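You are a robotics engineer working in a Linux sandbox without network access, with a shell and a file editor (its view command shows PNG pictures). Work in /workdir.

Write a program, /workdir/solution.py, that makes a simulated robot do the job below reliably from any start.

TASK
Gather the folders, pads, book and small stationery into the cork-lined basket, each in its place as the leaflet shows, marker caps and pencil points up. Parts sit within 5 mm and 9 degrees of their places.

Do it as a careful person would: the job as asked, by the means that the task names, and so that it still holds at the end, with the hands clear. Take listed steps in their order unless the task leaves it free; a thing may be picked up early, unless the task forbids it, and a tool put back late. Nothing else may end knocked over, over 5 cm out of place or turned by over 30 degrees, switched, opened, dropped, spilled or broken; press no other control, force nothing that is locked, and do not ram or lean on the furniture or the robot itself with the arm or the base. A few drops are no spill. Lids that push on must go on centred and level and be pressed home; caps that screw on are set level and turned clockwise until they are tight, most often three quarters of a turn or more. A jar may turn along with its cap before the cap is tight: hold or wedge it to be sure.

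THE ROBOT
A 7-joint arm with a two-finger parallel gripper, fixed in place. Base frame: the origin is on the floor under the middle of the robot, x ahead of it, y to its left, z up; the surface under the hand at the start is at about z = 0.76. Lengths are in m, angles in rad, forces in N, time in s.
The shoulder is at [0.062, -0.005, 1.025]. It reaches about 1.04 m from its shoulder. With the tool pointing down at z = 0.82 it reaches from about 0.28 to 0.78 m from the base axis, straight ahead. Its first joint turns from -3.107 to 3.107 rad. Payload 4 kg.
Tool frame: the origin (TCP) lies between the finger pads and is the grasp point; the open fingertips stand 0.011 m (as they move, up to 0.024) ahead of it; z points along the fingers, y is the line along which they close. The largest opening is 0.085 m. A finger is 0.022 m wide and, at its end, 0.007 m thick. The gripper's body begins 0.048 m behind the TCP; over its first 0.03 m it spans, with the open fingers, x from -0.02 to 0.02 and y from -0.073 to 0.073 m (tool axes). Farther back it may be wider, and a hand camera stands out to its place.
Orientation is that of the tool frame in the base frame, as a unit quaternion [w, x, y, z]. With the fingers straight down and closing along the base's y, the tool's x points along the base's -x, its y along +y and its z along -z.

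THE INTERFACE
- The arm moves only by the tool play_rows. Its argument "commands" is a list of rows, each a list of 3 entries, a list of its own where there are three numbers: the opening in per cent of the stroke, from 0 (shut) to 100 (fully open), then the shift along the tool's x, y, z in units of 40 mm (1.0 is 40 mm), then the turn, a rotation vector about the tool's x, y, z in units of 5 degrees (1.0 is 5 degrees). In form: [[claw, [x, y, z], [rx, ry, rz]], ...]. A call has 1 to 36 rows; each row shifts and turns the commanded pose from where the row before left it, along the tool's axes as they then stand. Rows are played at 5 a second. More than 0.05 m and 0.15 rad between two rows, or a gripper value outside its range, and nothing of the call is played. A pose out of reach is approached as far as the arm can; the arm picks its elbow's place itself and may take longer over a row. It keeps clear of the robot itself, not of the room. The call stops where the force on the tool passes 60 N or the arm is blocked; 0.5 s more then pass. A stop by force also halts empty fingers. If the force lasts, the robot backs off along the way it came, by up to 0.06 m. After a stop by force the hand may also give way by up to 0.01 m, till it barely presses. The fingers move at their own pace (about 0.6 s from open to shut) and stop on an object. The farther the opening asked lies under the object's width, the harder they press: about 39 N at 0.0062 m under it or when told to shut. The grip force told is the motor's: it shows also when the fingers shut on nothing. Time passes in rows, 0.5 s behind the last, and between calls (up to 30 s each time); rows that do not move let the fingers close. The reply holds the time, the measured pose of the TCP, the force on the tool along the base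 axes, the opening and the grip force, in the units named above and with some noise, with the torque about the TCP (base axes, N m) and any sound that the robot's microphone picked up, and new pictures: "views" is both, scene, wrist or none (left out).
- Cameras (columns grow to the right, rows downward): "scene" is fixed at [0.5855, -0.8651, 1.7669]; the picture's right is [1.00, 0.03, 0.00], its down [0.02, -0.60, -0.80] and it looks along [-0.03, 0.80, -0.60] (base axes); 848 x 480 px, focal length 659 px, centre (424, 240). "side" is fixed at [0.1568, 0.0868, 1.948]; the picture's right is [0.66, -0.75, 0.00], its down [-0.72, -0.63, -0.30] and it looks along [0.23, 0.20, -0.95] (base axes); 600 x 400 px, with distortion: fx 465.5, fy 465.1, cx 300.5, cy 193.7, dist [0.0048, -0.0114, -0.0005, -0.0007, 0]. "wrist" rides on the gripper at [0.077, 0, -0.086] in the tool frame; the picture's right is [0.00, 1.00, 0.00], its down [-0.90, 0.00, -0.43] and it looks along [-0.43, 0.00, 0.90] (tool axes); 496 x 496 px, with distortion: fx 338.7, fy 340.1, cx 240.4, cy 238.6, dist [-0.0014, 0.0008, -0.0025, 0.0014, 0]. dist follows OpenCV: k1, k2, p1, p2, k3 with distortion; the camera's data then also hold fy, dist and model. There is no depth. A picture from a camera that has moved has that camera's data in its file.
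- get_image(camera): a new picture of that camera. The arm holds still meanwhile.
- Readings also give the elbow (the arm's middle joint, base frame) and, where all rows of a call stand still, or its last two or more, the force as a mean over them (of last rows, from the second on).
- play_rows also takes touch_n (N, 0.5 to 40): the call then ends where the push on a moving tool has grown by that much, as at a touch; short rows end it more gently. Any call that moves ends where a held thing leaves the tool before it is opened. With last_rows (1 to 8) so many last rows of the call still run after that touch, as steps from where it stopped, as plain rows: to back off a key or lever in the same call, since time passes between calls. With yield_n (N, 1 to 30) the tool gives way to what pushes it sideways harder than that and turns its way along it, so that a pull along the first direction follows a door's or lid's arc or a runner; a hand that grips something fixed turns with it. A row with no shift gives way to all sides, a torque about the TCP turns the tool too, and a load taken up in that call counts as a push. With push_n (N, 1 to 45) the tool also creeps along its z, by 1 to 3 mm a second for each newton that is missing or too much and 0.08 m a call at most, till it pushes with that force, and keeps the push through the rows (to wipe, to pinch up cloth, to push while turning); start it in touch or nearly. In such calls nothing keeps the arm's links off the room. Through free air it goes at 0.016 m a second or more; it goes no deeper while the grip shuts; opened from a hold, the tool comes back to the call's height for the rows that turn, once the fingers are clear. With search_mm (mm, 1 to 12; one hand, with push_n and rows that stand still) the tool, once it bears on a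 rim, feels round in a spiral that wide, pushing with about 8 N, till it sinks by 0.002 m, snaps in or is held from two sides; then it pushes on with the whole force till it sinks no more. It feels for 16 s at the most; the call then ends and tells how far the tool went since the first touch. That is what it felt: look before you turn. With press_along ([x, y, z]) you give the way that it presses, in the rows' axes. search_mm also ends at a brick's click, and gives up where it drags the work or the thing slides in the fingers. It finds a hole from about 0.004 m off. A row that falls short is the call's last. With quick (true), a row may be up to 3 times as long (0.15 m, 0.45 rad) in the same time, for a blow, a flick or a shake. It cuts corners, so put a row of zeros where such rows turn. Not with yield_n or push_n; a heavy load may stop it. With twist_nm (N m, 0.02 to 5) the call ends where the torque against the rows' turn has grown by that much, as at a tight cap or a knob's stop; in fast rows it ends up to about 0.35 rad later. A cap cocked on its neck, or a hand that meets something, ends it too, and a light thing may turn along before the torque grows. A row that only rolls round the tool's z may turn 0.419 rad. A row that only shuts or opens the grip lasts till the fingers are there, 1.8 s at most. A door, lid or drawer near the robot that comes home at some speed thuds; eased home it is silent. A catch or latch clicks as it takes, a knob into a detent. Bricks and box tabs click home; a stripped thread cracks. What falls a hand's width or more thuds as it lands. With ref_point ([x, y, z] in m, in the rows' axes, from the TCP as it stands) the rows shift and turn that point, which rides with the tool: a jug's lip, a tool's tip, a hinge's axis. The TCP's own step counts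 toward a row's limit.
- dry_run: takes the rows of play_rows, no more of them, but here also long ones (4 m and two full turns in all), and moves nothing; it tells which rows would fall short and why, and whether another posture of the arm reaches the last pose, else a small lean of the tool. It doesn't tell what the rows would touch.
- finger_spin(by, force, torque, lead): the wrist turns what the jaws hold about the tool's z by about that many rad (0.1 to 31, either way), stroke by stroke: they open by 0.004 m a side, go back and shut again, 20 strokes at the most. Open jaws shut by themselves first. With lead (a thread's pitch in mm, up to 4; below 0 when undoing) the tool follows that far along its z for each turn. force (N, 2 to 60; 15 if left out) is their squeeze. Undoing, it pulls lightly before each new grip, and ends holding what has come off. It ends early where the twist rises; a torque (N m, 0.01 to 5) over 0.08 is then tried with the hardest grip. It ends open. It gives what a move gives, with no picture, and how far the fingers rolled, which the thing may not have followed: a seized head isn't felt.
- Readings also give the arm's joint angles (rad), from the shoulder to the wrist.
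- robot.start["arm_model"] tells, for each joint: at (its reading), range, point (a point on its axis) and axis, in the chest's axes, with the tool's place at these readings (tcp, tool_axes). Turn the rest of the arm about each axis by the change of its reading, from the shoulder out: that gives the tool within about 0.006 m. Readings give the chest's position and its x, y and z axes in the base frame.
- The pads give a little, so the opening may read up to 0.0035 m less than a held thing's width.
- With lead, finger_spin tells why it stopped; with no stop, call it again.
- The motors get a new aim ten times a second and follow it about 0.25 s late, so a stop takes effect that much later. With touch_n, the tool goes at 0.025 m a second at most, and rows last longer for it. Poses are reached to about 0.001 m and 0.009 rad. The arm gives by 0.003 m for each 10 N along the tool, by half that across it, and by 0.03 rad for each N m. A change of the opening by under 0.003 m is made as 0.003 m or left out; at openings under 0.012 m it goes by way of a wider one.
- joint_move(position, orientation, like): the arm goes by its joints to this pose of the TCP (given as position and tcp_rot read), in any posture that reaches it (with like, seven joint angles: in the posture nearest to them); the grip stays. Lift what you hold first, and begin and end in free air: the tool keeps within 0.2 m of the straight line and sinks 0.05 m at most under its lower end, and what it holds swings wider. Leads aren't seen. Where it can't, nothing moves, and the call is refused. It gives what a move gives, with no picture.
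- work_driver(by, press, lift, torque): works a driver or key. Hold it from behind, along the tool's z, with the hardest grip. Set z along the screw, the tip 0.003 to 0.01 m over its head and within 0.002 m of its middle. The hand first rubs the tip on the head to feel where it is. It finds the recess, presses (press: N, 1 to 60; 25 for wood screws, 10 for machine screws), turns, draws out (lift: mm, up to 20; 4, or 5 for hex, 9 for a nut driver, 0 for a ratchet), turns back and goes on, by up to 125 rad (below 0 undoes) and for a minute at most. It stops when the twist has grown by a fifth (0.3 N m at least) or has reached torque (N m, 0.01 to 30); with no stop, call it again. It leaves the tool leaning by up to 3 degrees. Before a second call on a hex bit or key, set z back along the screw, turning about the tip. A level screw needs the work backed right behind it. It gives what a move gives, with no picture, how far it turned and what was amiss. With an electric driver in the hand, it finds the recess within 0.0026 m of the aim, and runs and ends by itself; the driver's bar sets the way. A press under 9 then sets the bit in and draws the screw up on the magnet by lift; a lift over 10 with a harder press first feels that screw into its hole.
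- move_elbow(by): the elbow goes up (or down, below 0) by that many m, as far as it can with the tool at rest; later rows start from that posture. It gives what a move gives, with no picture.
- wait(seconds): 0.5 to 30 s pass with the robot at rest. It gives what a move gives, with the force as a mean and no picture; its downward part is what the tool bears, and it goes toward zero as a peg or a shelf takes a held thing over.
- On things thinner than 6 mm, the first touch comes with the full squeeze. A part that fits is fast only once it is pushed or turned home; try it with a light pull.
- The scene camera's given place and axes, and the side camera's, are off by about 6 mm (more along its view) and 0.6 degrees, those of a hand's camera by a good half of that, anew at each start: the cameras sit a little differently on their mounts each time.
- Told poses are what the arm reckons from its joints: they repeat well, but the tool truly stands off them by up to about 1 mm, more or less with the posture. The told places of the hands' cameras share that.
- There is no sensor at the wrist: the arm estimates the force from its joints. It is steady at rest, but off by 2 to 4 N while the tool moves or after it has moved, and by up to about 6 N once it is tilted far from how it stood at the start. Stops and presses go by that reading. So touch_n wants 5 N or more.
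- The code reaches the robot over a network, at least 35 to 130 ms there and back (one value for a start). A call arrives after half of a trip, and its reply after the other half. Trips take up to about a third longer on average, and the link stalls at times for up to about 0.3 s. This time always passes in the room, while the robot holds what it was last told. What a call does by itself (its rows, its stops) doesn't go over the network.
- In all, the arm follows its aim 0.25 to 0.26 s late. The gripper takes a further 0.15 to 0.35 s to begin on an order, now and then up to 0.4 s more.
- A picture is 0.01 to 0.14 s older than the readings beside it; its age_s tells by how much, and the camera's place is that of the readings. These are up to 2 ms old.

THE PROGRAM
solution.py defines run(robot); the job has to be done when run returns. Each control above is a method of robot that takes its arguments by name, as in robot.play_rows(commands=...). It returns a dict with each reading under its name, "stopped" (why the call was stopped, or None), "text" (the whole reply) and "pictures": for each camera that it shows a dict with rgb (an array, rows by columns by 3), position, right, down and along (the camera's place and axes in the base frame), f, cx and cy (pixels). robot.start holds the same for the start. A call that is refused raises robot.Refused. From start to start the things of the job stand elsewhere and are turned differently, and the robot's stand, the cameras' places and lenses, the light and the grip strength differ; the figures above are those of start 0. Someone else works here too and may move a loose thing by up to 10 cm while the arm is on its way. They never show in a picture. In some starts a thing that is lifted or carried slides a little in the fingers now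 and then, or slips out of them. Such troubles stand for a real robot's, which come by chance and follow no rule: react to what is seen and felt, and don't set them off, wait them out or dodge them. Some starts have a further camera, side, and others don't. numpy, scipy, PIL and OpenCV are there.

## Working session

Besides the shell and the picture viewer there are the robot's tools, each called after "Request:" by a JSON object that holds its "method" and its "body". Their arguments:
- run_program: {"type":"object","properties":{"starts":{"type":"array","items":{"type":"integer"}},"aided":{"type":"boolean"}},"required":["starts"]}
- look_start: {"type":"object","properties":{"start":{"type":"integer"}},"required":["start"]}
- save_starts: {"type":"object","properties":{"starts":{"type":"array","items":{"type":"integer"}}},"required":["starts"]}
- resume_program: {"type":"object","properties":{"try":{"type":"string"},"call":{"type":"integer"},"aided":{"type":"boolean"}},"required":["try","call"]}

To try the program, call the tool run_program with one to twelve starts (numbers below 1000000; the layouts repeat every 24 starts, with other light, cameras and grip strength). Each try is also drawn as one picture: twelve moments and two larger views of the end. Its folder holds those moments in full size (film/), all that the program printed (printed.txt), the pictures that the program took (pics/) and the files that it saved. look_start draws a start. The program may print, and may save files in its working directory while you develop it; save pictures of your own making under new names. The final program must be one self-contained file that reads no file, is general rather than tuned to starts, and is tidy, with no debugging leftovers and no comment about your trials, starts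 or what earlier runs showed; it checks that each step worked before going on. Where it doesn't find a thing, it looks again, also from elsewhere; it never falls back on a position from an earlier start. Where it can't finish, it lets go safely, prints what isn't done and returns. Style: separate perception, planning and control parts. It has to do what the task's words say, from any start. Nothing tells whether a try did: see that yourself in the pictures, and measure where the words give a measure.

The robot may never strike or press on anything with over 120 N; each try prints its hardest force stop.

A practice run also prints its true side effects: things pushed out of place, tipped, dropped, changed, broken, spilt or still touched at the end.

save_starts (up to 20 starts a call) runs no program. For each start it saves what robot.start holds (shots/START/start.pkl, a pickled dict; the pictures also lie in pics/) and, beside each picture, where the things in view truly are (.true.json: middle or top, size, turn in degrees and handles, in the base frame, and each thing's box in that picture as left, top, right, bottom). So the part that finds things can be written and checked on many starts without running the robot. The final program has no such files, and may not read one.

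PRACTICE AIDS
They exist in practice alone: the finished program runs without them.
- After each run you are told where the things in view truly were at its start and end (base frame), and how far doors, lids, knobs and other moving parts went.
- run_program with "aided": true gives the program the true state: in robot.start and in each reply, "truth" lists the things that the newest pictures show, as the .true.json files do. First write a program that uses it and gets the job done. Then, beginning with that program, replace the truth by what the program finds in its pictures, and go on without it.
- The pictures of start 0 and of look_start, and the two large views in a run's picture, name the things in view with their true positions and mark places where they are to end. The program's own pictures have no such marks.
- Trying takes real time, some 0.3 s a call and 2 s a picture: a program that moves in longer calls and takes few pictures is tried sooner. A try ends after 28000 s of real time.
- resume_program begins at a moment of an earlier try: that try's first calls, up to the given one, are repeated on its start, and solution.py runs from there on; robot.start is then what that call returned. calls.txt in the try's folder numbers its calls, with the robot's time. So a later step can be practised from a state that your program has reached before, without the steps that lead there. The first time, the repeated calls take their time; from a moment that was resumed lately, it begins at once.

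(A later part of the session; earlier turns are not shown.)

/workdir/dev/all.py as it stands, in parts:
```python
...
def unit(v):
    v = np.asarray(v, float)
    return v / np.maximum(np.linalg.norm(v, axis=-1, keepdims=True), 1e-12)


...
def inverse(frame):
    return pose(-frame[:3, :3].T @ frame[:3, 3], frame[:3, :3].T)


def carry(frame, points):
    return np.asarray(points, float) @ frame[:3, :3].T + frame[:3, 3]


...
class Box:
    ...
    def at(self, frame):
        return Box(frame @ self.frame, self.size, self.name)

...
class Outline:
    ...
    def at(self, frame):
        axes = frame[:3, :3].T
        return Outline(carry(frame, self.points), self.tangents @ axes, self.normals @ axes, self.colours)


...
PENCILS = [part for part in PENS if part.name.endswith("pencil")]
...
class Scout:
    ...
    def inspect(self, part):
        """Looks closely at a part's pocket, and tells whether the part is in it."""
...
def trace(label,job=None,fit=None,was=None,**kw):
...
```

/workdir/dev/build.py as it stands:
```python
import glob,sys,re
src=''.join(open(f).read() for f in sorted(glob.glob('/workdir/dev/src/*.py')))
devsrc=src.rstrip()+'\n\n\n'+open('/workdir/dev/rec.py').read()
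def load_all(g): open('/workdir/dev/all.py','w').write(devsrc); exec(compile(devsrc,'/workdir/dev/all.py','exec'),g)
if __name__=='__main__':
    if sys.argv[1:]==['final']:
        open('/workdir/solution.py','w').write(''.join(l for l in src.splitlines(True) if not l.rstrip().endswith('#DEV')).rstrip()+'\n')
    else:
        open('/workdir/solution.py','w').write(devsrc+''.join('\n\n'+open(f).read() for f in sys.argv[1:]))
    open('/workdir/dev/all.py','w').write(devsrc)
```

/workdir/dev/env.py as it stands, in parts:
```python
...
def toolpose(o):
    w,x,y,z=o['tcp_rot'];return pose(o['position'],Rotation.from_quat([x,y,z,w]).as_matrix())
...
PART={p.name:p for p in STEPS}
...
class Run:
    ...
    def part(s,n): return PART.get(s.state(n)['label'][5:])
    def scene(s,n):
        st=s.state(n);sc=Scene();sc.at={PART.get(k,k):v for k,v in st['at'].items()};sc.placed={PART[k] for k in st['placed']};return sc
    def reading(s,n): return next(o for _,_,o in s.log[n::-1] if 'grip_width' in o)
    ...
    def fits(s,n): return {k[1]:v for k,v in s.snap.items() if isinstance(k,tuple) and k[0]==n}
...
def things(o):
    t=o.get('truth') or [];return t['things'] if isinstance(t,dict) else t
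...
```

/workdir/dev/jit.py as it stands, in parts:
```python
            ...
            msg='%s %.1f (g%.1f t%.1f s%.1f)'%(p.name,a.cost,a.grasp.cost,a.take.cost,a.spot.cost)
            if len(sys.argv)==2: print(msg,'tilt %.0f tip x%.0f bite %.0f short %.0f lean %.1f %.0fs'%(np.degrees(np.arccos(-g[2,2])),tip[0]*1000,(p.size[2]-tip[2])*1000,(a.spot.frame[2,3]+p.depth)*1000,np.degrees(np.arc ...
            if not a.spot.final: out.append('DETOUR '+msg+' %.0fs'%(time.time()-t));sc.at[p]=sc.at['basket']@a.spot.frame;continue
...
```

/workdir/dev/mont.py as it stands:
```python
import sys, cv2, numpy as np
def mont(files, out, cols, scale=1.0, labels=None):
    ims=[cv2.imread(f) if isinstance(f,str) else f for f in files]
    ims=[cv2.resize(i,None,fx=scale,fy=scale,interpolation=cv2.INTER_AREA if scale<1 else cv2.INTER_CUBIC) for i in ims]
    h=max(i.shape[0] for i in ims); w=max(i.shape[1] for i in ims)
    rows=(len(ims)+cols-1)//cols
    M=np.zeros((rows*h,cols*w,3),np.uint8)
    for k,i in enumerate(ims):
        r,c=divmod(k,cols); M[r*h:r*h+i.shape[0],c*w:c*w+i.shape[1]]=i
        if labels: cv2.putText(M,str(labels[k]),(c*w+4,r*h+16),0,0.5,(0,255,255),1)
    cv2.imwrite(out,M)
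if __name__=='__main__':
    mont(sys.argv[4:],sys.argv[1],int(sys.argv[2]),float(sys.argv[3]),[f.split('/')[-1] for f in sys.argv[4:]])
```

```bash
cd /workdir/dev; cat > t67.py <<'EOF'
from env import *
rows=[];first=True
for d in sorted(sum([glob.glob(f'/workdir/runs/{a}*') for a in sys.argv[1:]],[]),key=lambda d:int(d.split('start')[1])):
    R=Run(d.split('/')[-1]);n=len(R.log)-1
    if not R.marks: continue
    B=R.scene(n+1).at['basket'];tr=open(R.d+'/trace.txt').read().split('\n')
    for p in PENCILS:
        g=carry(B@p.seat,Z*p.size[2]/2)
        idx=[i for i in range(len(R.log)) if R.part(i) is p and 'grip_width' in R.log[i][2]]
        held=[i for i in idx if R.log[i][2]['grip_width']<0.0095]
        if not held or np.diff(held).max()>3: continue
        a,b=held[0],held[-1];Ta,Tb=toolpose(R.log[a][2]),toolpose(R.log[b][2])
        fr=R.fits(a-3).get('near') or R.fits(a-2).get('near') or R.fits(a-4).get('near')
        if not fr: continue
        fr=fr[0];ax=(Tb@inverse(Ta)@fr)[:3,2];ap=unit(Tb[:3,2]*[1,1,0])
        ts=[t for t in things(R.log[b+2][2]) if t['name']=='pencil' and np.linalg.norm(np.array(t['centre'])-g)<.012]
        t0=[t for t in things(R.log[b][2]) if t['name']=='pencil' and np.linalg.norm(np.array(t['centre'])-g)<.012]
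        if not ts or not t0: continue
        if first: print(ts[0]);first=False
        rows.append((np.degrees(ax@ap),np.degrees(ax@np.cross(Z,ap)),np.degrees(fr[2,2]),t0[0]['tilt'],(t0[0]['centre']-g)@ap*1000,(t0[0]['centre']-g)[2]*1000,(ts[0]['centre']-g)@ap*1000,ts[0]['tilt']))
rows=np.array(sorted(rows));np.set_printoptions(precision=2)
for r in rows: print('%5.2f %5.2f rest %4.1f | pre t%d %4.1f z%4.1f | post %4.1f t%d'%tuple(r))
EOF
python3 t67.py 022 024 018 017
```

```text
{'name': 'pencil', 'centre': [0.406, 0.359, 0.86], 'size': [0.007, 0.008, 0.175], 'yaw': 0.0, 'tilt': 5, 'foot_top_z': [0.773, 0.948]}
-0.60 -0.67 rest -0.0 | pre t1  1.3 z 2.5 | post -3.7 t5
-0.55 -0.16 rest -0.0 | pre t1 -1.0 z 2.7 | post -3.5 t5
-0.45  0.06 rest -0.0 | pre t0  0.1 z 2.5 | post  0.9 t0
-0.44 -0.06 rest  0.0 | pre t0 -0.4 z 1.3 | post -3.3 t3
-0.44  0.13 rest -0.0 | pre t0  0.9 z 1.5 | post  0.9 t0
-0.44 -0.44 rest -0.0 | pre t1 -0.3 z 1.5 | post -4.2 t3
-0.38  0.08 rest -0.0 | pre t0  0.5 z 2.3 | post  2.7 t0
-0.38 -0.02 rest -0.0 | pre t0  1.8 z-0.8 | post -5.3 t5
-0.38 -0.16 rest -0.0 | pre t0  0.8 z 0.5 | post  0.8 t0
-0.36  0.04 rest -0.0 | pre t0 -1.4 z-0.5 | post -0.0 t0
-0.35 -0.46 rest -0.0 | pre t1 -1.1 z 3.6 | post  0.3 t0
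-0.30  0.25 rest -0.0 | pre t1 -0.2 z 5.5 | post -4.8 t4
-0.23 -0.44 rest -0.0 | pre t1  0.4 z 0.6 | post  1.4 t0
-0.22  0.28 rest  0.0 | pre t1 -0.3 z 0.4 | post -2.0 t2
-0.21 -0.02 rest -0.0 | pre t0 -1.3 z 0.5 | post -0.4 t0
-0.21 -0.03 rest -0.0 | pre t0 -1.5 z 3.2 | post -5.0 t3
-0.20 -0.24 rest -0.0 | pre t0 -0.9 z 0.3 | post -0.9 t0
-0.19  0.45 rest -0.0 | pre t1 -0.8 z 3.6 | post  0.2 t0
-0.15  0.45 rest -0.0 | pre t0  1.1 z 0.5 | post  1.1 t0
-0.15 -0.08 rest -0.0 | pre t0 -1.8 z 4.3 | post -3.7 t2
-0.15  0.68 rest -0.0 | pre t1 -0.5 z 0.9 | post -4.2 t4
-0.15  0.17 rest -0.0 | pre t1 -1.1 z 0.5 | post -1.1 t0
-0.14  0.22 rest -0.0 | pre t0 -0.8 z 3.3 | post -0.8 t0
-0.13 -0.56 rest -0.0 | pre t0  0.3 z 2.6 | post  0.3 t0
-0.10  0.31 rest -0.0 | pre t0 -0.6 z 0.5 | post -0.1 t0
-0.09  0.27 rest -0.0 | pre t0 -1.7 z-0.4 | post  2.0 t2
-0.08 -0.02 rest -0.0 | pre t0  1.2 z-0.4 | post  3.8 t3
-0.07  0.88 rest -0.0 | pre t1 -1.5 z 1.5 | post -0.8 t0
-0.06  0.18 rest -0.0 | pre t0  0.3 z 1.5 | post  4.0 t3
-0.06  0.05 rest -0.0 | pre t0  1.4 z 2.5 | post  1.0 t0
-0.03  0.15 rest -0.0 | pre t0  0.1 z 0.6 | post  1.1 t0
-0.02  0.12 rest -0.0 | pre t0 -2.0 z 1.5 | post -0.7 t0
-0.00  0.29 rest -0.0 | pre t0 -0.7 z 2.5 | post -0.7 t0
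 0.00  0.04 rest -0.0 | pre t0 -0.6 z 1.1 | post  4.3 t4
 0.00  0.69 rest -0.0 | pre t0 -1.9 z 0.5 | post  3.1 t3
 0.01 -0.00 rest -0.0 | pre t0  1.3 z 3.6 | post  1.3 t0
 0.04 -0.69 rest -0.0 | pre t0  0.0 z 2.6 | post  0.0 t0
 0.06 -0.19 rest -0.0 | pre t0 -1.1 z 0.5 | post -3.8 t2
 0.08 -0.16 rest -0.0 | pre t0 -0.5 z 0.5 | post  3.0 t2
 0.09 -0.40 rest -0.0 | pre t0  0.1 z 1.5 | post -0.4 t0
 0.09  0.20 rest -0.0 | pre t0 -0.1 z 2.5 | post  0.1 t0
 0.11 -0.08 rest  0.0 | pre t0 -0.7 z 0.4 | post  5.7 t5
 0.11  0.43 rest -0.0 | pre t0 -1.7 z-0.5 | post -1.7 t0
 0.11  0.07 rest -0.0 | pre t0  0.3 z 0.5 | post  1.2 t0
 0.12  0.10 rest -0.0 | pre t0  0.9 z 2.0 | post -1.9 t3
 0.12 -0.30 rest -0.0 | pre t0  0.3 z 1.9 | post  4.7 t3
 0.13  0.11 rest -0.0 | pre t0 -0.0 z 5.5 | post -0.0 t0
 0.14 -0.28 rest -0.0 | pre t0 -1.5 z 3.2 | post -0.5 t0
 0.15  0.40 rest -0.0 | pre t0 -1.1 z 0.5 | post -1.1 t0
 0.15 -0.25 rest -0.0 | pre t0 -1.2 z 3.6 | post -1.2 t0
 0.16 -0.32 rest -0.0 | pre t0  1.5 z 0.6 | post  1.5 t0
 0.17 -0.13 rest -0.0 | pre t0 -1.1 z-0.5 | post -1.1 t0
 0.18  0.47 rest -0.0 | pre t1 -1.1 z 1.5 | post -0.8 t0
 0.19 -0.21 rest -0.0 | pre t0  1.5 z 0.5 | post -6.0 t5
 0.19 -0.21 rest -0.0 | pre t0 -0.1 z 3.7 | post  4.5 t4
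 0.20 -0.12 rest -0.0 | pre t0 -1.2 z 5.4 | post -0.3 t0
 0.23  0.68 rest -0.0 | pre t0 -2.2 z-0.5 | post -1.7 t0
 0.24  0.08 rest -0.0 | pre t0 -2.2 z 0.2 | post -2.2 t0
 0.25  0.75 rest -0.0 | pre t1 -2.8 z 0.6 | post -2.8 t0
 0.26  0.47 rest -0.0 | pre t0 -1.8 z 0.5 | post -1.8 t0
 0.26 -0.15 rest -0.0 | pre t0  0.8 z 3.6 | post  0.8 t0
 0.29 -0.20 rest -0.0 | pre t0  0.3 z 1.1 | post -0.7 t0
 0.29 -0.12 rest -0.0 | pre t0 -0.6 z 1.9 | post  0.3 t0
 0.30  0.17 rest -0.0 | pre t0  0.4 z 2.2 | post -3.1 t2
 0.32  0.23 rest -0.0 | pre t0  0.2 z 2.5 | post  3.7 t4
 0.32  0.18 rest -0.0 | pre t0 -0.1 z 0.9 | post  0.4 t0
 0.34  0.35 rest -0.0 | pre t1  0.4 z 2.0 | post -0.1 t0
 0.34  0.03 rest -0.0 | pre t0 -2.3 z 0.6 | post -2.3 t0
 0.37  0.09 rest -0.0 | pre t1 -0.7 z 0.5 | post -0.7 t0
 0.40 -0.07 rest -0.0 | pre t0 -1.3 z 0.2 | post -1.3 t0
 0.44  0.22 rest -0.0 | pre t1 -1.1 z-0.4 | post  2.4 t3
 0.45  0.16 rest -0.0 | pre t1  0.0 z 0.5 | post -0.3 t0
```

```bash
cd /workdir/dev; cat > t68.py <<'EOF'
from env import *
import re
for d in sorted(sum([glob.glob(f'/workdir/runs/{a}*') for a in sys.argv[1:]],[]),key=lambda d:int(d.split('start')[1])):
    R=Run(d.split('/')[-1]);n=len(R.log)-1
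    if not R.marks: continue
    B=R.scene(n+1).at['basket'];tr=open(R.d+'/trace.txt').read().split('\n');ins=None
    for l in tr:
        m=re.match(r'\s*(\d+) inspect.*part (\w+ pencil) lean',l)
        if m: ins=int(m[1])
        m=re.match(r'\s*(\d+) NOTE nudge part (\w+ pencil) met (\w+) at (\S+)',l)
        if not m: continue
        i=int(m[1]);p=PART[m[2]];S=B@p.seat;g=carry(S,p.middle);f=inverse(S)@R.fits(ins)['inspect'][0]
        def tru(j):
            ts=[t for t in things(R.log[j][2]) if t['name']=='pencil' and np.linalg.norm(np.array(t['centre'])-g)<.014]
            return '(%4.1f %4.1f t%d)'%(*(B[:3,:3].T@(ts[0]['centre']-g)*1000)[:2],ts[0]['tilt']) if ts else '?'
        k=i+(2 if m[3]=='True' else 1);T0,T1=[inverse(S)@toolpose(R.reading(j)) for j in (k-1,k)]
        print(d.split('/')[-1][4:].replace('start',''),m[2][0],'fit foot %4.1f %4.1f mid %4.1f %4.1f top %5.1f %5.1f'%(*f[:2,3]*1000,*carry(f,p.middle)[:2]*1000,*carry(f,2*p.middle)[:2]*1000),'true',tru(ins),m[3][0],'on',tru(k-1),'drag %5.1f %5.1f'%tuple((T1-T0)[:2,3]*1000),tru(k),tru(k+1),tru(k+3),'tilt %.0f'%np.degrees(np.arccos(-T0[2,2])))
EOF
python3 t68.py 022 024 018 017 | cut -c1-190
```

```text
19 l fit foot -1.2  2.2 mid  5.5 -1.2 top  12.2  -4.7 true ( 5.3  0.1 t5) T on ( 5.3  0.1 t5) drag -15.8   4.8 (-2.5  2.3 t1) (-3.9  0.9 t2) (-3.9  0.9 t2) tilt 0
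23 l fit foot  2.6  0.7 mid -4.3  3.7 top -11.1   6.6 true (-4.8  2.9 t5) T on (-5.5  3.6 t6) drag  13.1  -8.7 ( 2.2 -1.3 t0) ( 2.9 -0.6 t1) ( 0.8  0.1 t0) tilt 0
53 l fit foot -0.3  2.2 mid  3.7 -4.3 top   7.6 -10.9 true ( 3.8 -4.5 t5) F on ( 3.8 -4.5 t5) drag  -9.7  13.4 (-1.1  1.5 t1) (-0.2  0.5 t0) (-0.2  0.5 t0) tilt 0
55 l fit foot  0.2  2.3 mid  2.2 -3.8 top   4.2  -9.9 true ( 0.7 -2.6 t3) F on ( 0.7 -3.6 t3) drag  -5.1  11.1 (-1.3  2.4 t1) (-0.3  2.4 t2) (-2.3 -3.6 t3) tilt 0
55 l fit foot  0.2  0.6 mid -1.5 -4.1 top  -3.2  -8.9 true (-2.3 -3.6 t3) F on (-2.3 -3.6 t3) drag   4.1  10.1 (-0.3  1.4 t1) (-1.3  0.4 t0) (-1.3  0.4 t0) tilt 0
72 l fit foot  0.8  2.3 mid  2.7 -2.1 top   4.7  -6.5 true ( 2.3 -2.5 t3) T on ( 2.3 -2.5 t2) drag  -5.6   7.3 (-0.5  1.7 t1) ( 0.2 -0.4 t0) ( 0.2 -0.4 t0) tilt 1
72 r fit foot  0.2  0.7 mid -0.4 -3.7 top  -1.1  -8.2 true (-0.9 -4.0 t2) T on (-0.9 -2.6 t2) drag   1.1   8.6 ( 0.5  1.6 t1) (-0.2 -0.5 t0) (-0.2 -0.5 t0) tilt 0
73 l fit foot  2.0 -0.5 mid -1.4  3.8 top  -4.9   8.2 true (-2.7  4.3 t4) F on (-2.7  4.3 t4) drag   5.6 -10.4 ( 0.3 -0.7 t0) ( 0.3  0.3 t0) (-1.7 -2.7 t2) tilt 0
73 r fit foot -1.0  1.4 mid  6.0  0.1 top  13.0  -1.2 true ( 4.3  0.3 t5) F on ( 4.3  0.3 t5) drag -16.5   1.6 (-3.7  1.3 t1) (-1.7  0.3 t2) (-5.7 -3.7 t5) tilt 0
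73 r fit foot  0.9  1.3 mid -4.5 -4.1 top -10.0  -9.4 true (-5.7 -3.7 t5) F on (-5.7 -2.7 t5) drag  13.1  12.0 ( 0.3  2.3 t2) ( 0.3  2.3 t1) ( 0.3  2.3 t1) tilt 0
73 l fit foot  0.6  1.4 mid -1.0 -3.1 top  -2.6  -7.6 true (-1.7 -2.7 t2) F on (-1.7 -2.7 t2) drag   3.1   8.3 ( 0.3  1.3 t1) (-1.7 -2.7 t2) (-1.7 -2.7 t2) tilt 0
73 l fit foot  0.3  1.1 mid -0.7 -2.6 top  -1.7  -6.4 true (-1.7 -2.7 t2) F on (-1.7 -2.7 t2) drag   2.7   6.4 (-0.7  0.3 t0) (-0.7  0.3 t0) (-0.7  0.3 t0) tilt 0
75 l fit foot -0.8  3.4 mid  3.5 -4.1 top   7.7 -11.6 true ( 1.8 -5.0 t5) F on ( 1.1 -5.7 t4) drag  -8.2  14.3 (-3.1  1.3 t1) (-1.7 -0.1 t0) (-1.7 -0.1 t0) tilt 0
75 r fit foot -0.3  1.7 mid  0.4 -3.2 top   1.0  -8.1 true (-1.4 -3.6 t2) F on (-1.4 -2.2 t1) drag  -1.1   9.5 (-0.7  4.1 t4) (-0.7  4.1 t4) (-0.7  4.1 t4) tilt 0
75 r fit foot  1.2  0.6 mid  1.4  6.0 top   1.7  11.3 true (-0.7  4.1 t4) F on (-2.1  2.7 t3) drag  -1.6 -13.3 (-1.4 -3.6 t2) (-1.4 -3.6 t2) (-1.4 -3.6 t2) tilt 0
75 r fit foot  0.4  0.7 mid  0.6 -3.0 top   0.7  -6.7 true (-1.4 -3.6 t2) F on (-1.4 -3.6 t2) drag  -1.0   7.2 (-2.1 -0.1 t0) ( 3.5 -0.1 t3) ( 3.5 -0.1 t3) tilt 0
75 r fit foot -0.2  2.0 mid  5.4  0.5 top  10.9  -1.1 true ( 3.5 -0.1 t3) F on ( 2.8  3.4 t4) drag -13.3   1.0 (-3.6  2.7 t3) (-3.6  2.7 t3) (-3.6  2.7 t3) tilt 0
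75 r fit foot  0.4 -0.3 mid -2.2  3.9 top  -4.8   8.1 true (-3.6  2.7 t3) F on (-3.6  2.7 t3) drag   6.1  -9.3 (-0.7 -1.5 t0) (-1.4  0.6 t1) (-1.4  0.6 t1) tilt 0
76 l fit foot -1.0  1.8 mid  2.0 -3.2 top   5.1  -8.2 true ( 2.6 -4.0 t4) F on ( 2.6 -4.0 t4) drag  -6.7   9.6 (-0.4  1.0 t1) ( 0.6  1.0 t0) ( 0.6  1.0 t0) tilt 0
77 l fit foot -1.3  2.5 mid  4.0 -5.9 top   9.2 -14.3 true ( 5.6 -6.3 t5) F on ( 5.6 -5.3 t5) drag -11.9  18.7 (-0.3  3.8 t3) (-1.3  2.8 t3) (-1.3  2.8 t3) tilt 0
81 r fit foot  2.0  0.6 mid -3.5 -0.1 top  -8.9  -0.7 true (-5.0 -0.2 t4) F on (-5.7 -0.9 t5) drag  10.7  -0.0 (-5.7 -0.9 t5) (-5.7 -0.9 t5) (-5.7 -0.9 t5) tilt 0
81 r fit foot  3.0  1.5 mid -4.6  0.5 top -12.1  -0.5 true (-5.7 -0.9 t5) F on (-5.0 -0.2 t5) drag  15.6   1.0 ( 2.7  0.5 t1) ( 2.7 -0.9 t0) (-2.9 -5.1 t5) tilt 0
81 r fit foot -0.3  2.3 mid -3.6 -4.0 top  -7.0 -10.3 true (-2.9 -5.1 t5) T on (-2.9 -5.1 t5) drag   8.7  13.5 ( 1.3  1.9 t1) (-5.0 -1.6 t4) (-5.0 -1.6 t4) tilt 0
81 r fit foot  2.0  1.4 mid -4.2 -0.7 top -10.3  -2.9 true (-5.0 -1.6 t4) T on (-5.0 -0.2 t4) drag  12.7   3.7 ( 1.3  0.5 t0) ( 1.3  0.5 t0) ( 1.3  0.5 t0) tilt 0
96 l fit foot  0.2 -0.5 mid -3.5  1.1 top  -7.3   2.7 true (-4.2  2.0 t3) F on (-4.2  2.0 t3) drag   8.2  -2.8 ( 0.0  0.6 t1) ( 0.0  0.6 t0) ( 0.0  0.6 t0) tilt 0
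98 r fit foot -0.7  2.2 mid  4.2 -2.8 top   9.1  -7.8 true ( 3.8 -3.3 t4) T on ( 4.5 -2.6 t4) drag -10.9   9.6 (-1.8  2.4 t1) (-0.4  1.0 t0) (-0.4  1.0 t0) tilt 0
107 r fit foot -1.4  0.8 mid -3.3  2.9 top  -5.3   5.0 true (-3.5  2.2 t3) F on (-3.5  2.2 t3) drag   5.2  -4.6 (-0.5  0.2 t0) (-4.5 -1.8 t3) (-4.5 -1.8 t3) tilt 0
107 r fit foot -0.5  1.0 mid -4.2 -1.5 top  -8.0  -3.9 true (-4.5 -1.8 t3) T on (-4.5 -1.8 t3) drag   8.9   4.5 ( 0.5  0.2 t1) (-0.5 -0.8 t0) (-0.5 -0.8 t0) tilt 0
120 l fit foot -0.7  0.4 mid  3.7 -3.5 top   8.0  -7.3 true ( 2.9 -3.2 t3) F on ( 2.9 -3.2 t4) drag -10.3   9.1 (-2.1  1.8 t1) (-0.7  0.4 t0) (-1.4 -0.3 t0) tilt 0
123 r fit foot  0.6 -0.4 mid -1.7  3.6 top  -4.0   7.7 true (-1.2  4.0 t4) T on (-1.2  4.0 t4) drag   4.5  -8.5 ( 0.9  0.5 t1) (-0.5  4.7 t4) (-0.5  4.7 t4) tilt 0
123 r fit foot  0.6 -0.4 mid -0.2  4.4 top  -1.0   9.2 true (-0.5  4.7 t4) F on ( 0.2  5.4 t5) drag   0.4 -10.5 ( 0.2  5.4 t5) ( 0.2  5.4 t5) ( 0.2  5.4 t5) tilt 0
123 r fit foot  0.3 -0.8 mid -0.0  5.9 top  -0.3  12.7 true ( 0.2  5.4 t5) F on ( 0.2  5.4 t5) drag  -0.2 -15.7 (-0.5 -2.4 t1) ( 0.2 -3.1 t1) (-4.1 -5.9 t6) tilt 1
123 r fit foot  0.7  1.5 mid -4.7 -6.0 top -10.1 -13.5 true (-4.1 -5.9 t6) T on (-4.8 -5.2 t6) drag  13.8  17.7 ( 1.6  2.6 t2) ( 1.6 -1.7 t1) ( 0.9  0.5 t0) tilt 0
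124 r fit foot  0.1  1.1 mid -3.3 -0.2 top  -6.7  -1.5 true (-3.5 -0.1 t2) T on (-1.5 -0.1 t3) drag   7.0   1.8 ( 1.5  0.8 t1) ( 1.5 -0.2 t1) (-0.5 -4.2 t3) tilt 0
124 r fit foot -0.1  2.6 mid -1.6 -2.3 top  -3.2  -7.2 true (-0.5 -4.2 t3) T on (-0.5 -3.2 t3) drag   3.4   8.1 ( 1.5  0.8 t1) ( 2.5 -0.2 t0) ( 2.5 -0.2 t0) tilt 0
126 l fit foot  1.9  0.7 mid -1.4  2.8 top  -4.7   4.9 true (-1.3  3.0 t3) T on (-1.3  3.0 t3) drag   5.5  -4.6 ( 0.8  0.8 t1) ( 0.1  4.4 t3) ( 0.1  4.4 t3) tilt 0
126 l fit foot  2.2 -0.3 mid  0.1  3.0 top  -1.9   6.3 true ( 0.1  4.4 t3) F on ( 0.1  4.4 t3) drag   2.0  -6.9 ( 0.8  0.8 t1) (-3.5  0.9 t4) (-3.5  0.9 t4) tilt 0
126 l fit foot  1.6 -0.5 mid -4.0  0.3 top  -9.6   1.2 true (-3.5  0.9 t4) T on (-3.5  0.9 t4) drag  11.0  -1.9 ( 1.5  0.1 t0) (-3.5  0.9 t4) (-3.5  0.9 t4) tilt 0
126 l fit foot  0.6  0.2 mid -4.4  0.5 top  -9.4   0.7 true (-3.5  0.9 t4) T on (-4.2  1.6 t4) drag  11.2  -0.9 ( 2.2  0.8 t1) ( 2.2 -0.6 t0) ( 2.2 -0.6 t0) tilt 0
130 l fit foot  3.2  0.0 mid -1.7 -1.1 top  -6.5  -2.2 true (-2.9 -0.2 t3) F on (-2.9 -0.2 t3) drag   7.6   2.6 ( 1.1  0.8 t1) ( 2.1  0.7 t1) ( 2.1  0.7 t0) tilt 0
```

```bash
cd /workdir && ls dev/src && wc -l dev/src/*.py && cat dev/src/i_job.py
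```

```text
a_geometry.py
b_robot.py
c1_shapes.py
c2_things.py
d1_views.py
d2_fits.py
d3_scene.py
e_planning.py
f_control.py
g_scout.py
h_handler.py
i_job.py
   180 dev/src/a_geometry.py
   153 dev/src/b_robot.py
   166 dev/src/c1_shapes.py
   167 dev/src/c2_things.py
    73 dev/src/d1_views.py
   155 dev/src/d2_fits.py
   285 dev/src/d3_scene.py
   467 dev/src/e_planning.py
   203 dev/src/f_control.py
   179 dev/src/g_scout.py
   229 dev/src/h_handler.py
   136 dev/src/i_job.py
  2393 total
# ======================================================================================
# The job
# ======================================================================================


def neighbours(part):
    """The part, and the folders and pads that the fingers may brush as they let it go."""
    return [other for other in STEPS
            if other is part or (other.kind == part.kind == "flat" and abs(other.mouth[1] - part.mouth[1]) < 0.035)]


class Job:
    """Stows the parts in the leaflet's order and sees to it that they stay as they should."""

    ATTEMPTS = 6

    def __init__(self, robot):
        self.arm, self.scene = Arm(robot), Scene()
        self.pilot = Pilot(self.arm, Planner(self.arm.kinematics, self.scene))
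        self.scout = Scout(self.pilot, self.scene)
        self.handler = Handler(self.pilot, self.scout)
        self.troubles = {}  # for each part that is amiss, what went wrong last

    def run(self):
        self.explore()
        for part in STEPS:
            self.stow(part)
        for _ in range(3):
            trace("==== review", job=self)  #DEV
            for part in [part for part in STEPS if part not in self.scene.placed]:
                self.stow(part)
            if self.review(STEPS, self.scout.overview()):
                break
        trace("==== end", job=self)  #DEV
        self.pilot.view_of(self.scene.at["basket"][:3, 3], 0.5)

    def explore(self):
        scene = self.scene
        self.arm.shift(Z * max(0.01, TABLE + 0.39 - self.arm.aim[2, 3]), Arm.STEADY)
        self.scout.find_basket()
        self.scout.survey(["rack", "pen rest", "leaflet"] + [part for part in STEPS if part.kind == "small"])
        if "rack" not in scene.at:
            raise Trouble("the rack was not found")
        scene.ground = Delaunay([frame[:2, 3] for frame in scene.at.values()])

    def stow(self, part):
        """Gets one part into its pocket, mending what goes wrong on the way."""
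        for _ in range(self.ATTEMPTS):
            trace("==== " + part.name, job=self)  #DEV
            try:
                sure = (part in self.troubles or part not in self.scene.at) and self.recover(part)
                self.troubles.pop(part, None)
                if part not in self.scene.placed:
                    if not self.pilot.load:
                        self.handler.fetch(part, sure)
                    self.handler.deliver(part)
                if part in self.scene.placed:
                    self.review(neighbours(part), [self.pilot.look()], straighten=part.kind == "flat")
                if part in self.scene.placed:
                    return
            except Trouble as trouble:
                trace("TROUBLE", why=trouble)  #DEV
                self.arm.robot.get_image(camera="scene")  #DEV
                self.troubles[part] = trouble
                if isinstance(trouble, Lost):
                    self.write_off(part)
                    return
        if self.pilot.load:
            self.handler.abandon(part)
            self.scout.find_basket_again()

    def write_off(self, part):
        """Goes on without a lost part, unless it is a large one that has fallen."""
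        if self.scene.holder(part) is None:
            self.scene.at.pop(part, None)
            if part.kind == "flat":
                raise Trouble(f"the {part.name} may be lying in the way")

    def recover(self, part):
        """Gets back to a known state after trouble. Tells whether the part has just been found."""
        if self.pilot.load and not self.arm.holding:
            self.handler.note_drop(part)
        if not self.pilot.load:
            self.scout.find_again(part)
            return True
        if self.scout.find_basket_again() > 3 * MM or part.kind == "flat":
            self.handler.choose_spot(part, seatings(part))
        else:
            self.handler.put_aside(part)
        return False

    def review(self, parts, views, straighten=True):
        """Checks those of the parts that are in the basket, more closely where the views leave a doubt.

        Tells whether all was well without the hand's doing anything.
        """
        scene, well = self.scene, len(self.scene.placed) == len(STEPS)
        for part in [part for part in parts if part in scene.placed]:
            self.troubles.pop(part, None)
            found = track_seated(scene, part, views)
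            trace("seated", fit=found, part=part.name, lean=scene.at["basket"][:3, :3].T @ scene.lean(part, found.frame) * 1000)  #DEV
            if not shows_seated(part, found) or (straighten and scene.leans(part, found.frame, 0.7)):
                try:
                    well &= self.settle(part, straighten)
                except Trouble as trouble:
                    trace("TROUBLE", why=trouble)  #DEV
                    self.troubles[part], well = trouble, False
        return well

    def settle(self, part, straighten):
        """Makes sure that a part is in its pocket and sets it upright. Tells whether it needed nothing."""
        for nudges in range(4):
            if not self.scout.inspect(part):
                self.scene.placed.remove(part)
                raise Trouble("it is not seen in its pocket")
            if not (straighten and self.scene.leans(part, self.scene.at[part])):
                return nudges == 0
            self.handler.straighten(part)
        raise Trouble("it does not stay upright")

    def report(self):
        for part in STEPS:
            if part not in self.scene.placed or part in self.troubles:
                print(f"Not done: the {part.name} ({self.troubles.get(part, 'its turn did not come')}).")


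def run(robot):
    robot = Recorder(robot)  #DEV
    job = Job(robot)
    try:
        job.run()
    except Trouble as trouble:
        print(f"Stopped: {trouble}.")
    finally:  #DEV
        robot.save()  #DEV
    job.report()
```

```bash
cd /workdir && cat dev/src/h_handler.py
```

```text
class Handler:
    """Takes the parts up and sets them down, checking each step."""

    NEAR = 0.035  # from where the last look is taken before a grasp

    def __init__(self, pilot, scout):
        self.pilot, self.scout = pilot, scout
        self.arm, self.planner, self.scene = pilot.arm, pilot.planner, scout.scene
        self.plan = None

    def fetch(self, part, sure):
        """Takes a part up. When it has only just been found, a poor sight of it is no reason to stop."""
        if part in STAPLERS and self.scene.at[part][2, 2] > 0.9 and not self.scout.orient(part) and not sure:
            raise Trouble("it is not where it was")
        if not any(self.approach(part, sure) for _ in range(3)):
            raise Trouble("it does not stay where it is seen")
        tool = self.scene.at[part] @ self.plan.take.tool
        gripped = self.reach(tool) and self.arm.grip(self.plan.grasp.width)
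        if not (gripped and self.lift(part, tool)):
            self.arm.set_opening(self.plan.grasp.wide)
            self.pilot.load = self.pilot.hold = None
            self.arm.glide([tool @ pose(-Z * STAND_OFF)], Arm.GENTLE)
            raise Trouble("it binds in the rack" if gripped else "the fingers did not get hold of it")

    def approach(self, part, sure):
        """Brings the open hand close to a part, looking on the way. Tells whether the plan still stands."""
        arm, scene = self.arm, self.scene
        self.plan = plan = self.planner.choose(part, arm.aim, arm.joints, arm.opening)
        if plan is None:
            raise Trouble("there is no way to take it")
        trace("plan", cost=plan.cost, final=plan.spot.final, short=(plan.spot.frame[2, 3] + part.depth) * 1000, lean=np.degrees(np.arccos(min(1, plan.spot.frame[2, 2]))))  #DEV
        stand_off = scene.at[part] @ plan.take.tool @ pose(-Z * STAND_OFF)
        self.pilot.go(stand_off, plan.grasp.wide)
        for near in (False, True):
            blocked = near and arm.feel([(scene.at[part] @ plan.take.tool @ pose(-Z * self.NEAR), 6 * MM)])
            found = track_part(scene, part, [self.pilot.look()])
            trace("near" if near else "track", fit=found, was=scene.at[part])  #DEV
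            seen = found.holds(0.33)
            moved = seen and max(np.divide(gap(found.frame, scene.at[part]), (8 * MM, 8 * DEG))) > 1
            if blocked or (not sure and (not seen or (moved and part.holder))):
                arm.glide([stand_off], Arm.GENTLE)
                raise Trouble("it is not where it was")
            if seen:
                scene.at[part] = found.frame
            if moved:
                arm.glide([stand_off], Arm.GENTLE)
                return False
        arm.glide([scene.at[part] @ plan.take.tool @ pose(-Z * self.NEAR)], Arm.GENTLE)
        return True

    def reach(self, tool):
        """Puts the open fingers round the part, and tells whether they got there."""
        arm, short = self.arm, self.plan.grasp.short
        if arm.feel([(tool, 3 * MM)]):
            return False
        if short:
            arm.feel([(tool @ pose(Z * (short + 4 * MM)), 0.7 * MM)], 6)
            trace("NOTE reach", beyond=((inverse(tool) @ arm.tool)[2, 3] - short) * 1000)  #DEV
            arm.glide([tool @ pose(Z * min((inverse(tool) @ arm.tool)[2, 3], short + 1.5 * MM))], Arm.CREEP)
        return True

    def lift(self, part, tool):
        """Lifts the gripped part and tells whether it came free; one that binds in the rack is lowered again."""
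        arm, take, width = self.arm, self.plan.take, self.arm.opening
        trace("grip", width=self.arm.opening * 1000, want=self.plan.grasp.width * 1000)  #DEV
        self.pilot.load, self.pilot.hold = part, inverse(self.plan.grasp.tool)
        fault("lift", self, part)  #DEV
        if self.scene.holder(part) != "rack":
            arm.glide([shifted(tool, Z * take.lift)], Arm.GENTLE)
            return True
        tool = squared(self.scene.at[part]) @ take.tool
        arm.glide([tool], Arm.GENTLE)
        binds = arm.feel([(shifted(tool, Z * take.lift), 3 * MM)]) or arm.opening > width + MM
        if binds:
            arm.feel([(tool, 2 * MM)], 2 * TOUCH)
        return not binds

    def hover(self, lowered=0.0):
        return self.planner.hover(self.plan.spot, self.pilot.hold, lowered)

    def deliver(self, part):
        """Takes the held part to the planned spot and lets it go there."""
        if not self.plan.spot.final:
            self.set_down(part)
            return
        hovers = self.bring(part)
        if part.kind == "flat":
            inserted = (hovers and self.insert()) or any(self.square_up(part) and self.insert() for _ in range(3))
        else:
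            inserted = hovers and any(self.insert(aside) for aside in self.feelers())
        if not inserted:
            raise Trouble("it does not go into its pocket")
        self.let_go()
        self.scene.put_in(part)

    def bring(self, part):
        """Brings the held part over its pocket, looking out for the basket. Tells whether it hangs free there."""
        for sure in (False, True):
            self.pilot.go_over(self.hover())
            if self.scout.sees_basket() or sure:
                free = self.descend()
                if self.scout.sees_basket() or sure:
                    return free
            trace("NOTE basket doubted")  #DEV
            self.scout.find_basket_again()
            self.choose_spot(part, seatings(part))

    def descend(self):
        """Lowers the held part to over its spot. Tells whether it hangs free; not if it has slid far in the fingers."""
        free = self.pilot.lower(self.hover())
        if not free and self.arm.aim[2, 3] > self.hover()[2, 3] + 0.04:
            raise Trouble("the way down was not free")
        return free

    def choose_spot(self, part, spots):
        spot = self.planner.best_spot(self.plan.grasp, spots, self.planner.obstacles(without=[part]))
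        if spot is None:
            raise Trouble("there is no way to set it down")
        self.plan.spot = spot

    def feelers(self):
        """Offsets at which to try a pocket; most lie along the pads, where the part may have slid."""
        across = unit(self.hover()[:3, 1] * [1, 1, 0])
        along = np.cross(across, Z)
        steps = [(0, 0), (2, 0), (-2, 0), (0, 1.5), (0, -1.5), (4.5, 0), (-4.5, 0)]
        return [(a * along + b * across) * MM for a, b in steps]

    def insert(self, aside=0 * Z):
        """Lowers the held part into its pocket and tells whether it went in; if not, it is lifted again."""
        arm, over = self.arm, shifted(self.hover(), aside)
        depth = self.plan.spot.rise - HOVER - 0.3 * MM

        def sunk_by(length):
            return shifted(self.hover(HOVER + length), aside)

        def sunk():
            return ((over - arm.tool) @ self.pilot.hold)[2, 3] - HOVER

        arm.glide([over], Arm.GENTLE)
        fault("insert", self, self.pilot.load)  #DEV
        stopped = arm.feel([(sunk_by(-5 * MM), 3 * MM), (sunk_by(3 * MM), MM), (sunk_by(depth), 2 * MM)])
        if stopped and 8 * MM < sunk() < depth - 3 * MM:
            arm.shift(Z * 1.5 * MM)
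            stopped = arm.feel([(sunk_by(depth), 1.5 * MM)])
        trace("insert", aside=aside * 1000, sunk=sunk() * 1000, of=depth * 1000, stopped=stopped)  #DEV
        if stopped and sunk() < max(3 * MM, depth - 0.012):
            arm.glide([over], Arm.GENTLE)
            return False
        return True

    def square_up(self, part):
        """Stands a folder or pad that has slid in the fingers on the cork, sights its end and takes it afresh.

        Tells whether there was room for that.
        """
        arm, pilot, grasp = self.arm, self.pilot, self.plan.grasp
        standing, sighting = self.planner.standing(part, grasp)
        if standing is None:
            return False
        tool = standing @ grasp.tool
        arm.shift(Z * 0.012)
        arm.glide([shifted(tool, Z * (arm.aim[2, 3] - tool[2, 3]))], Arm.GENTLE)
        arm.feel([(tool, 1.5 * MM)], 2 * TOUCH)
        trace("stand", short=(arm.tool[2, 3] - tool[2, 3]) * 1000)  #DEV
        self.regrip([shifted(tool, Z * 0.5 * MM), standing @ sighting.tool])
        slide = slide_of(part, pilot.look(at_load=True), standing)
        trace("NOTE squared", slide=slide * 1000)  #DEV
        self.regrip([standing @ pose(X * slide) @ grasp.tool])
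        arm.shift(Z * HOVER)
        return True

    def regrip(self, path):
        """Slides the fingers along a standing part, which they keep from falling, and shuts them again."""
        self.arm.set_opening(self.plan.grasp.ajar)
        self.arm.glide(path, Arm.GENTLE)
        if not self.arm.grip(self.plan.grasp.width):
            raise Trouble("the fingers did not get hold of it")

    def set_down(self, part):
        """Puts the held part down at the planned spot outside the basket."""
        self.pilot.go_over(self.hover())
        self.descend()
        self.arm.feel([(self.hover(self.plan.spot.rise), 1.5 * MM)], 6)
        self.let_go()
        self.scene.at[part] = self.scene.at["basket"] @ self.plan.spot.frame

    def put_aside(self, part):
        self.choose_spot(part, self.planner.parkings(part))
        self.set_down(part)

    def let_go(self):
        grasp, spot = self.plan.grasp, self.plan.spot
        self.arm.set_opening(grasp.ajar)
        self.pilot.load = self.pilot.hold = None
        self.arm.glide([self.arm.aim @ inverse(spot.withdrawn(grasp, 0)) @ spot.withdrawn(grasp, RETREAT)], Arm.GENTLE)

    def note_drop(self, part):
        """After a slip: notes where the part should have come down, and takes the hand away."""
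        scene, fallen = self.scene, self.arm.tool @ self.pilot.hold
        if part in PENS or np.linalg.norm((fallen - scene.at[part])[:2, 3]) > 0.03:
            scene.at[part] = shifted(fallen, Z * (TABLE - Boxes(part.bodies).lowest(fallen)))
        self.let_go()

    def abandon(self, part):
        """Frees the hand of a part that cannot be stowed: on a clear spot, or else straight down."""
        try:
            self.put_aside(part)
        except Trouble:
            if self.arm.holding:
                self.arm.feel([(shifted(self.arm.aim, Z * (TABLE - self.arm.aim[2, 3])), 3 * MM)], 6)
            if self.pilot.load:
                self.note_drop(part)

    def straighten(self, part):
        """Sets a leaning part upright by drawing its top along under a fingertip."""
        arm, nudge = self.arm, self.planner.nudge(part)
        if nudge is None:
            raise Trouble("there is no way to set it upright")
        touch, back = nudge
        self.pilot.go(shifted(touch, Z * 0.025), NARROW)
        met = arm.feel([(shifted(touch, Z * 7 * MM), 4 * MM), (shifted(touch, -Z * 4 * MM), 0.7 * MM)], 6)
        trace("NOTE nudge", part=part.name, met=met, at=(arm.tool[2, 3] - touch[2, 3]) * 1000)  #DEV
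        if met:
            arm.shift(-Z * 2.5 * MM, Arm.CREEP)
        arm.shift(back, Arm.CREEP)
        arm.shift(Z * 8 * MM, Arm.CREEP)
        arm.shift(Z * 0.02)
```

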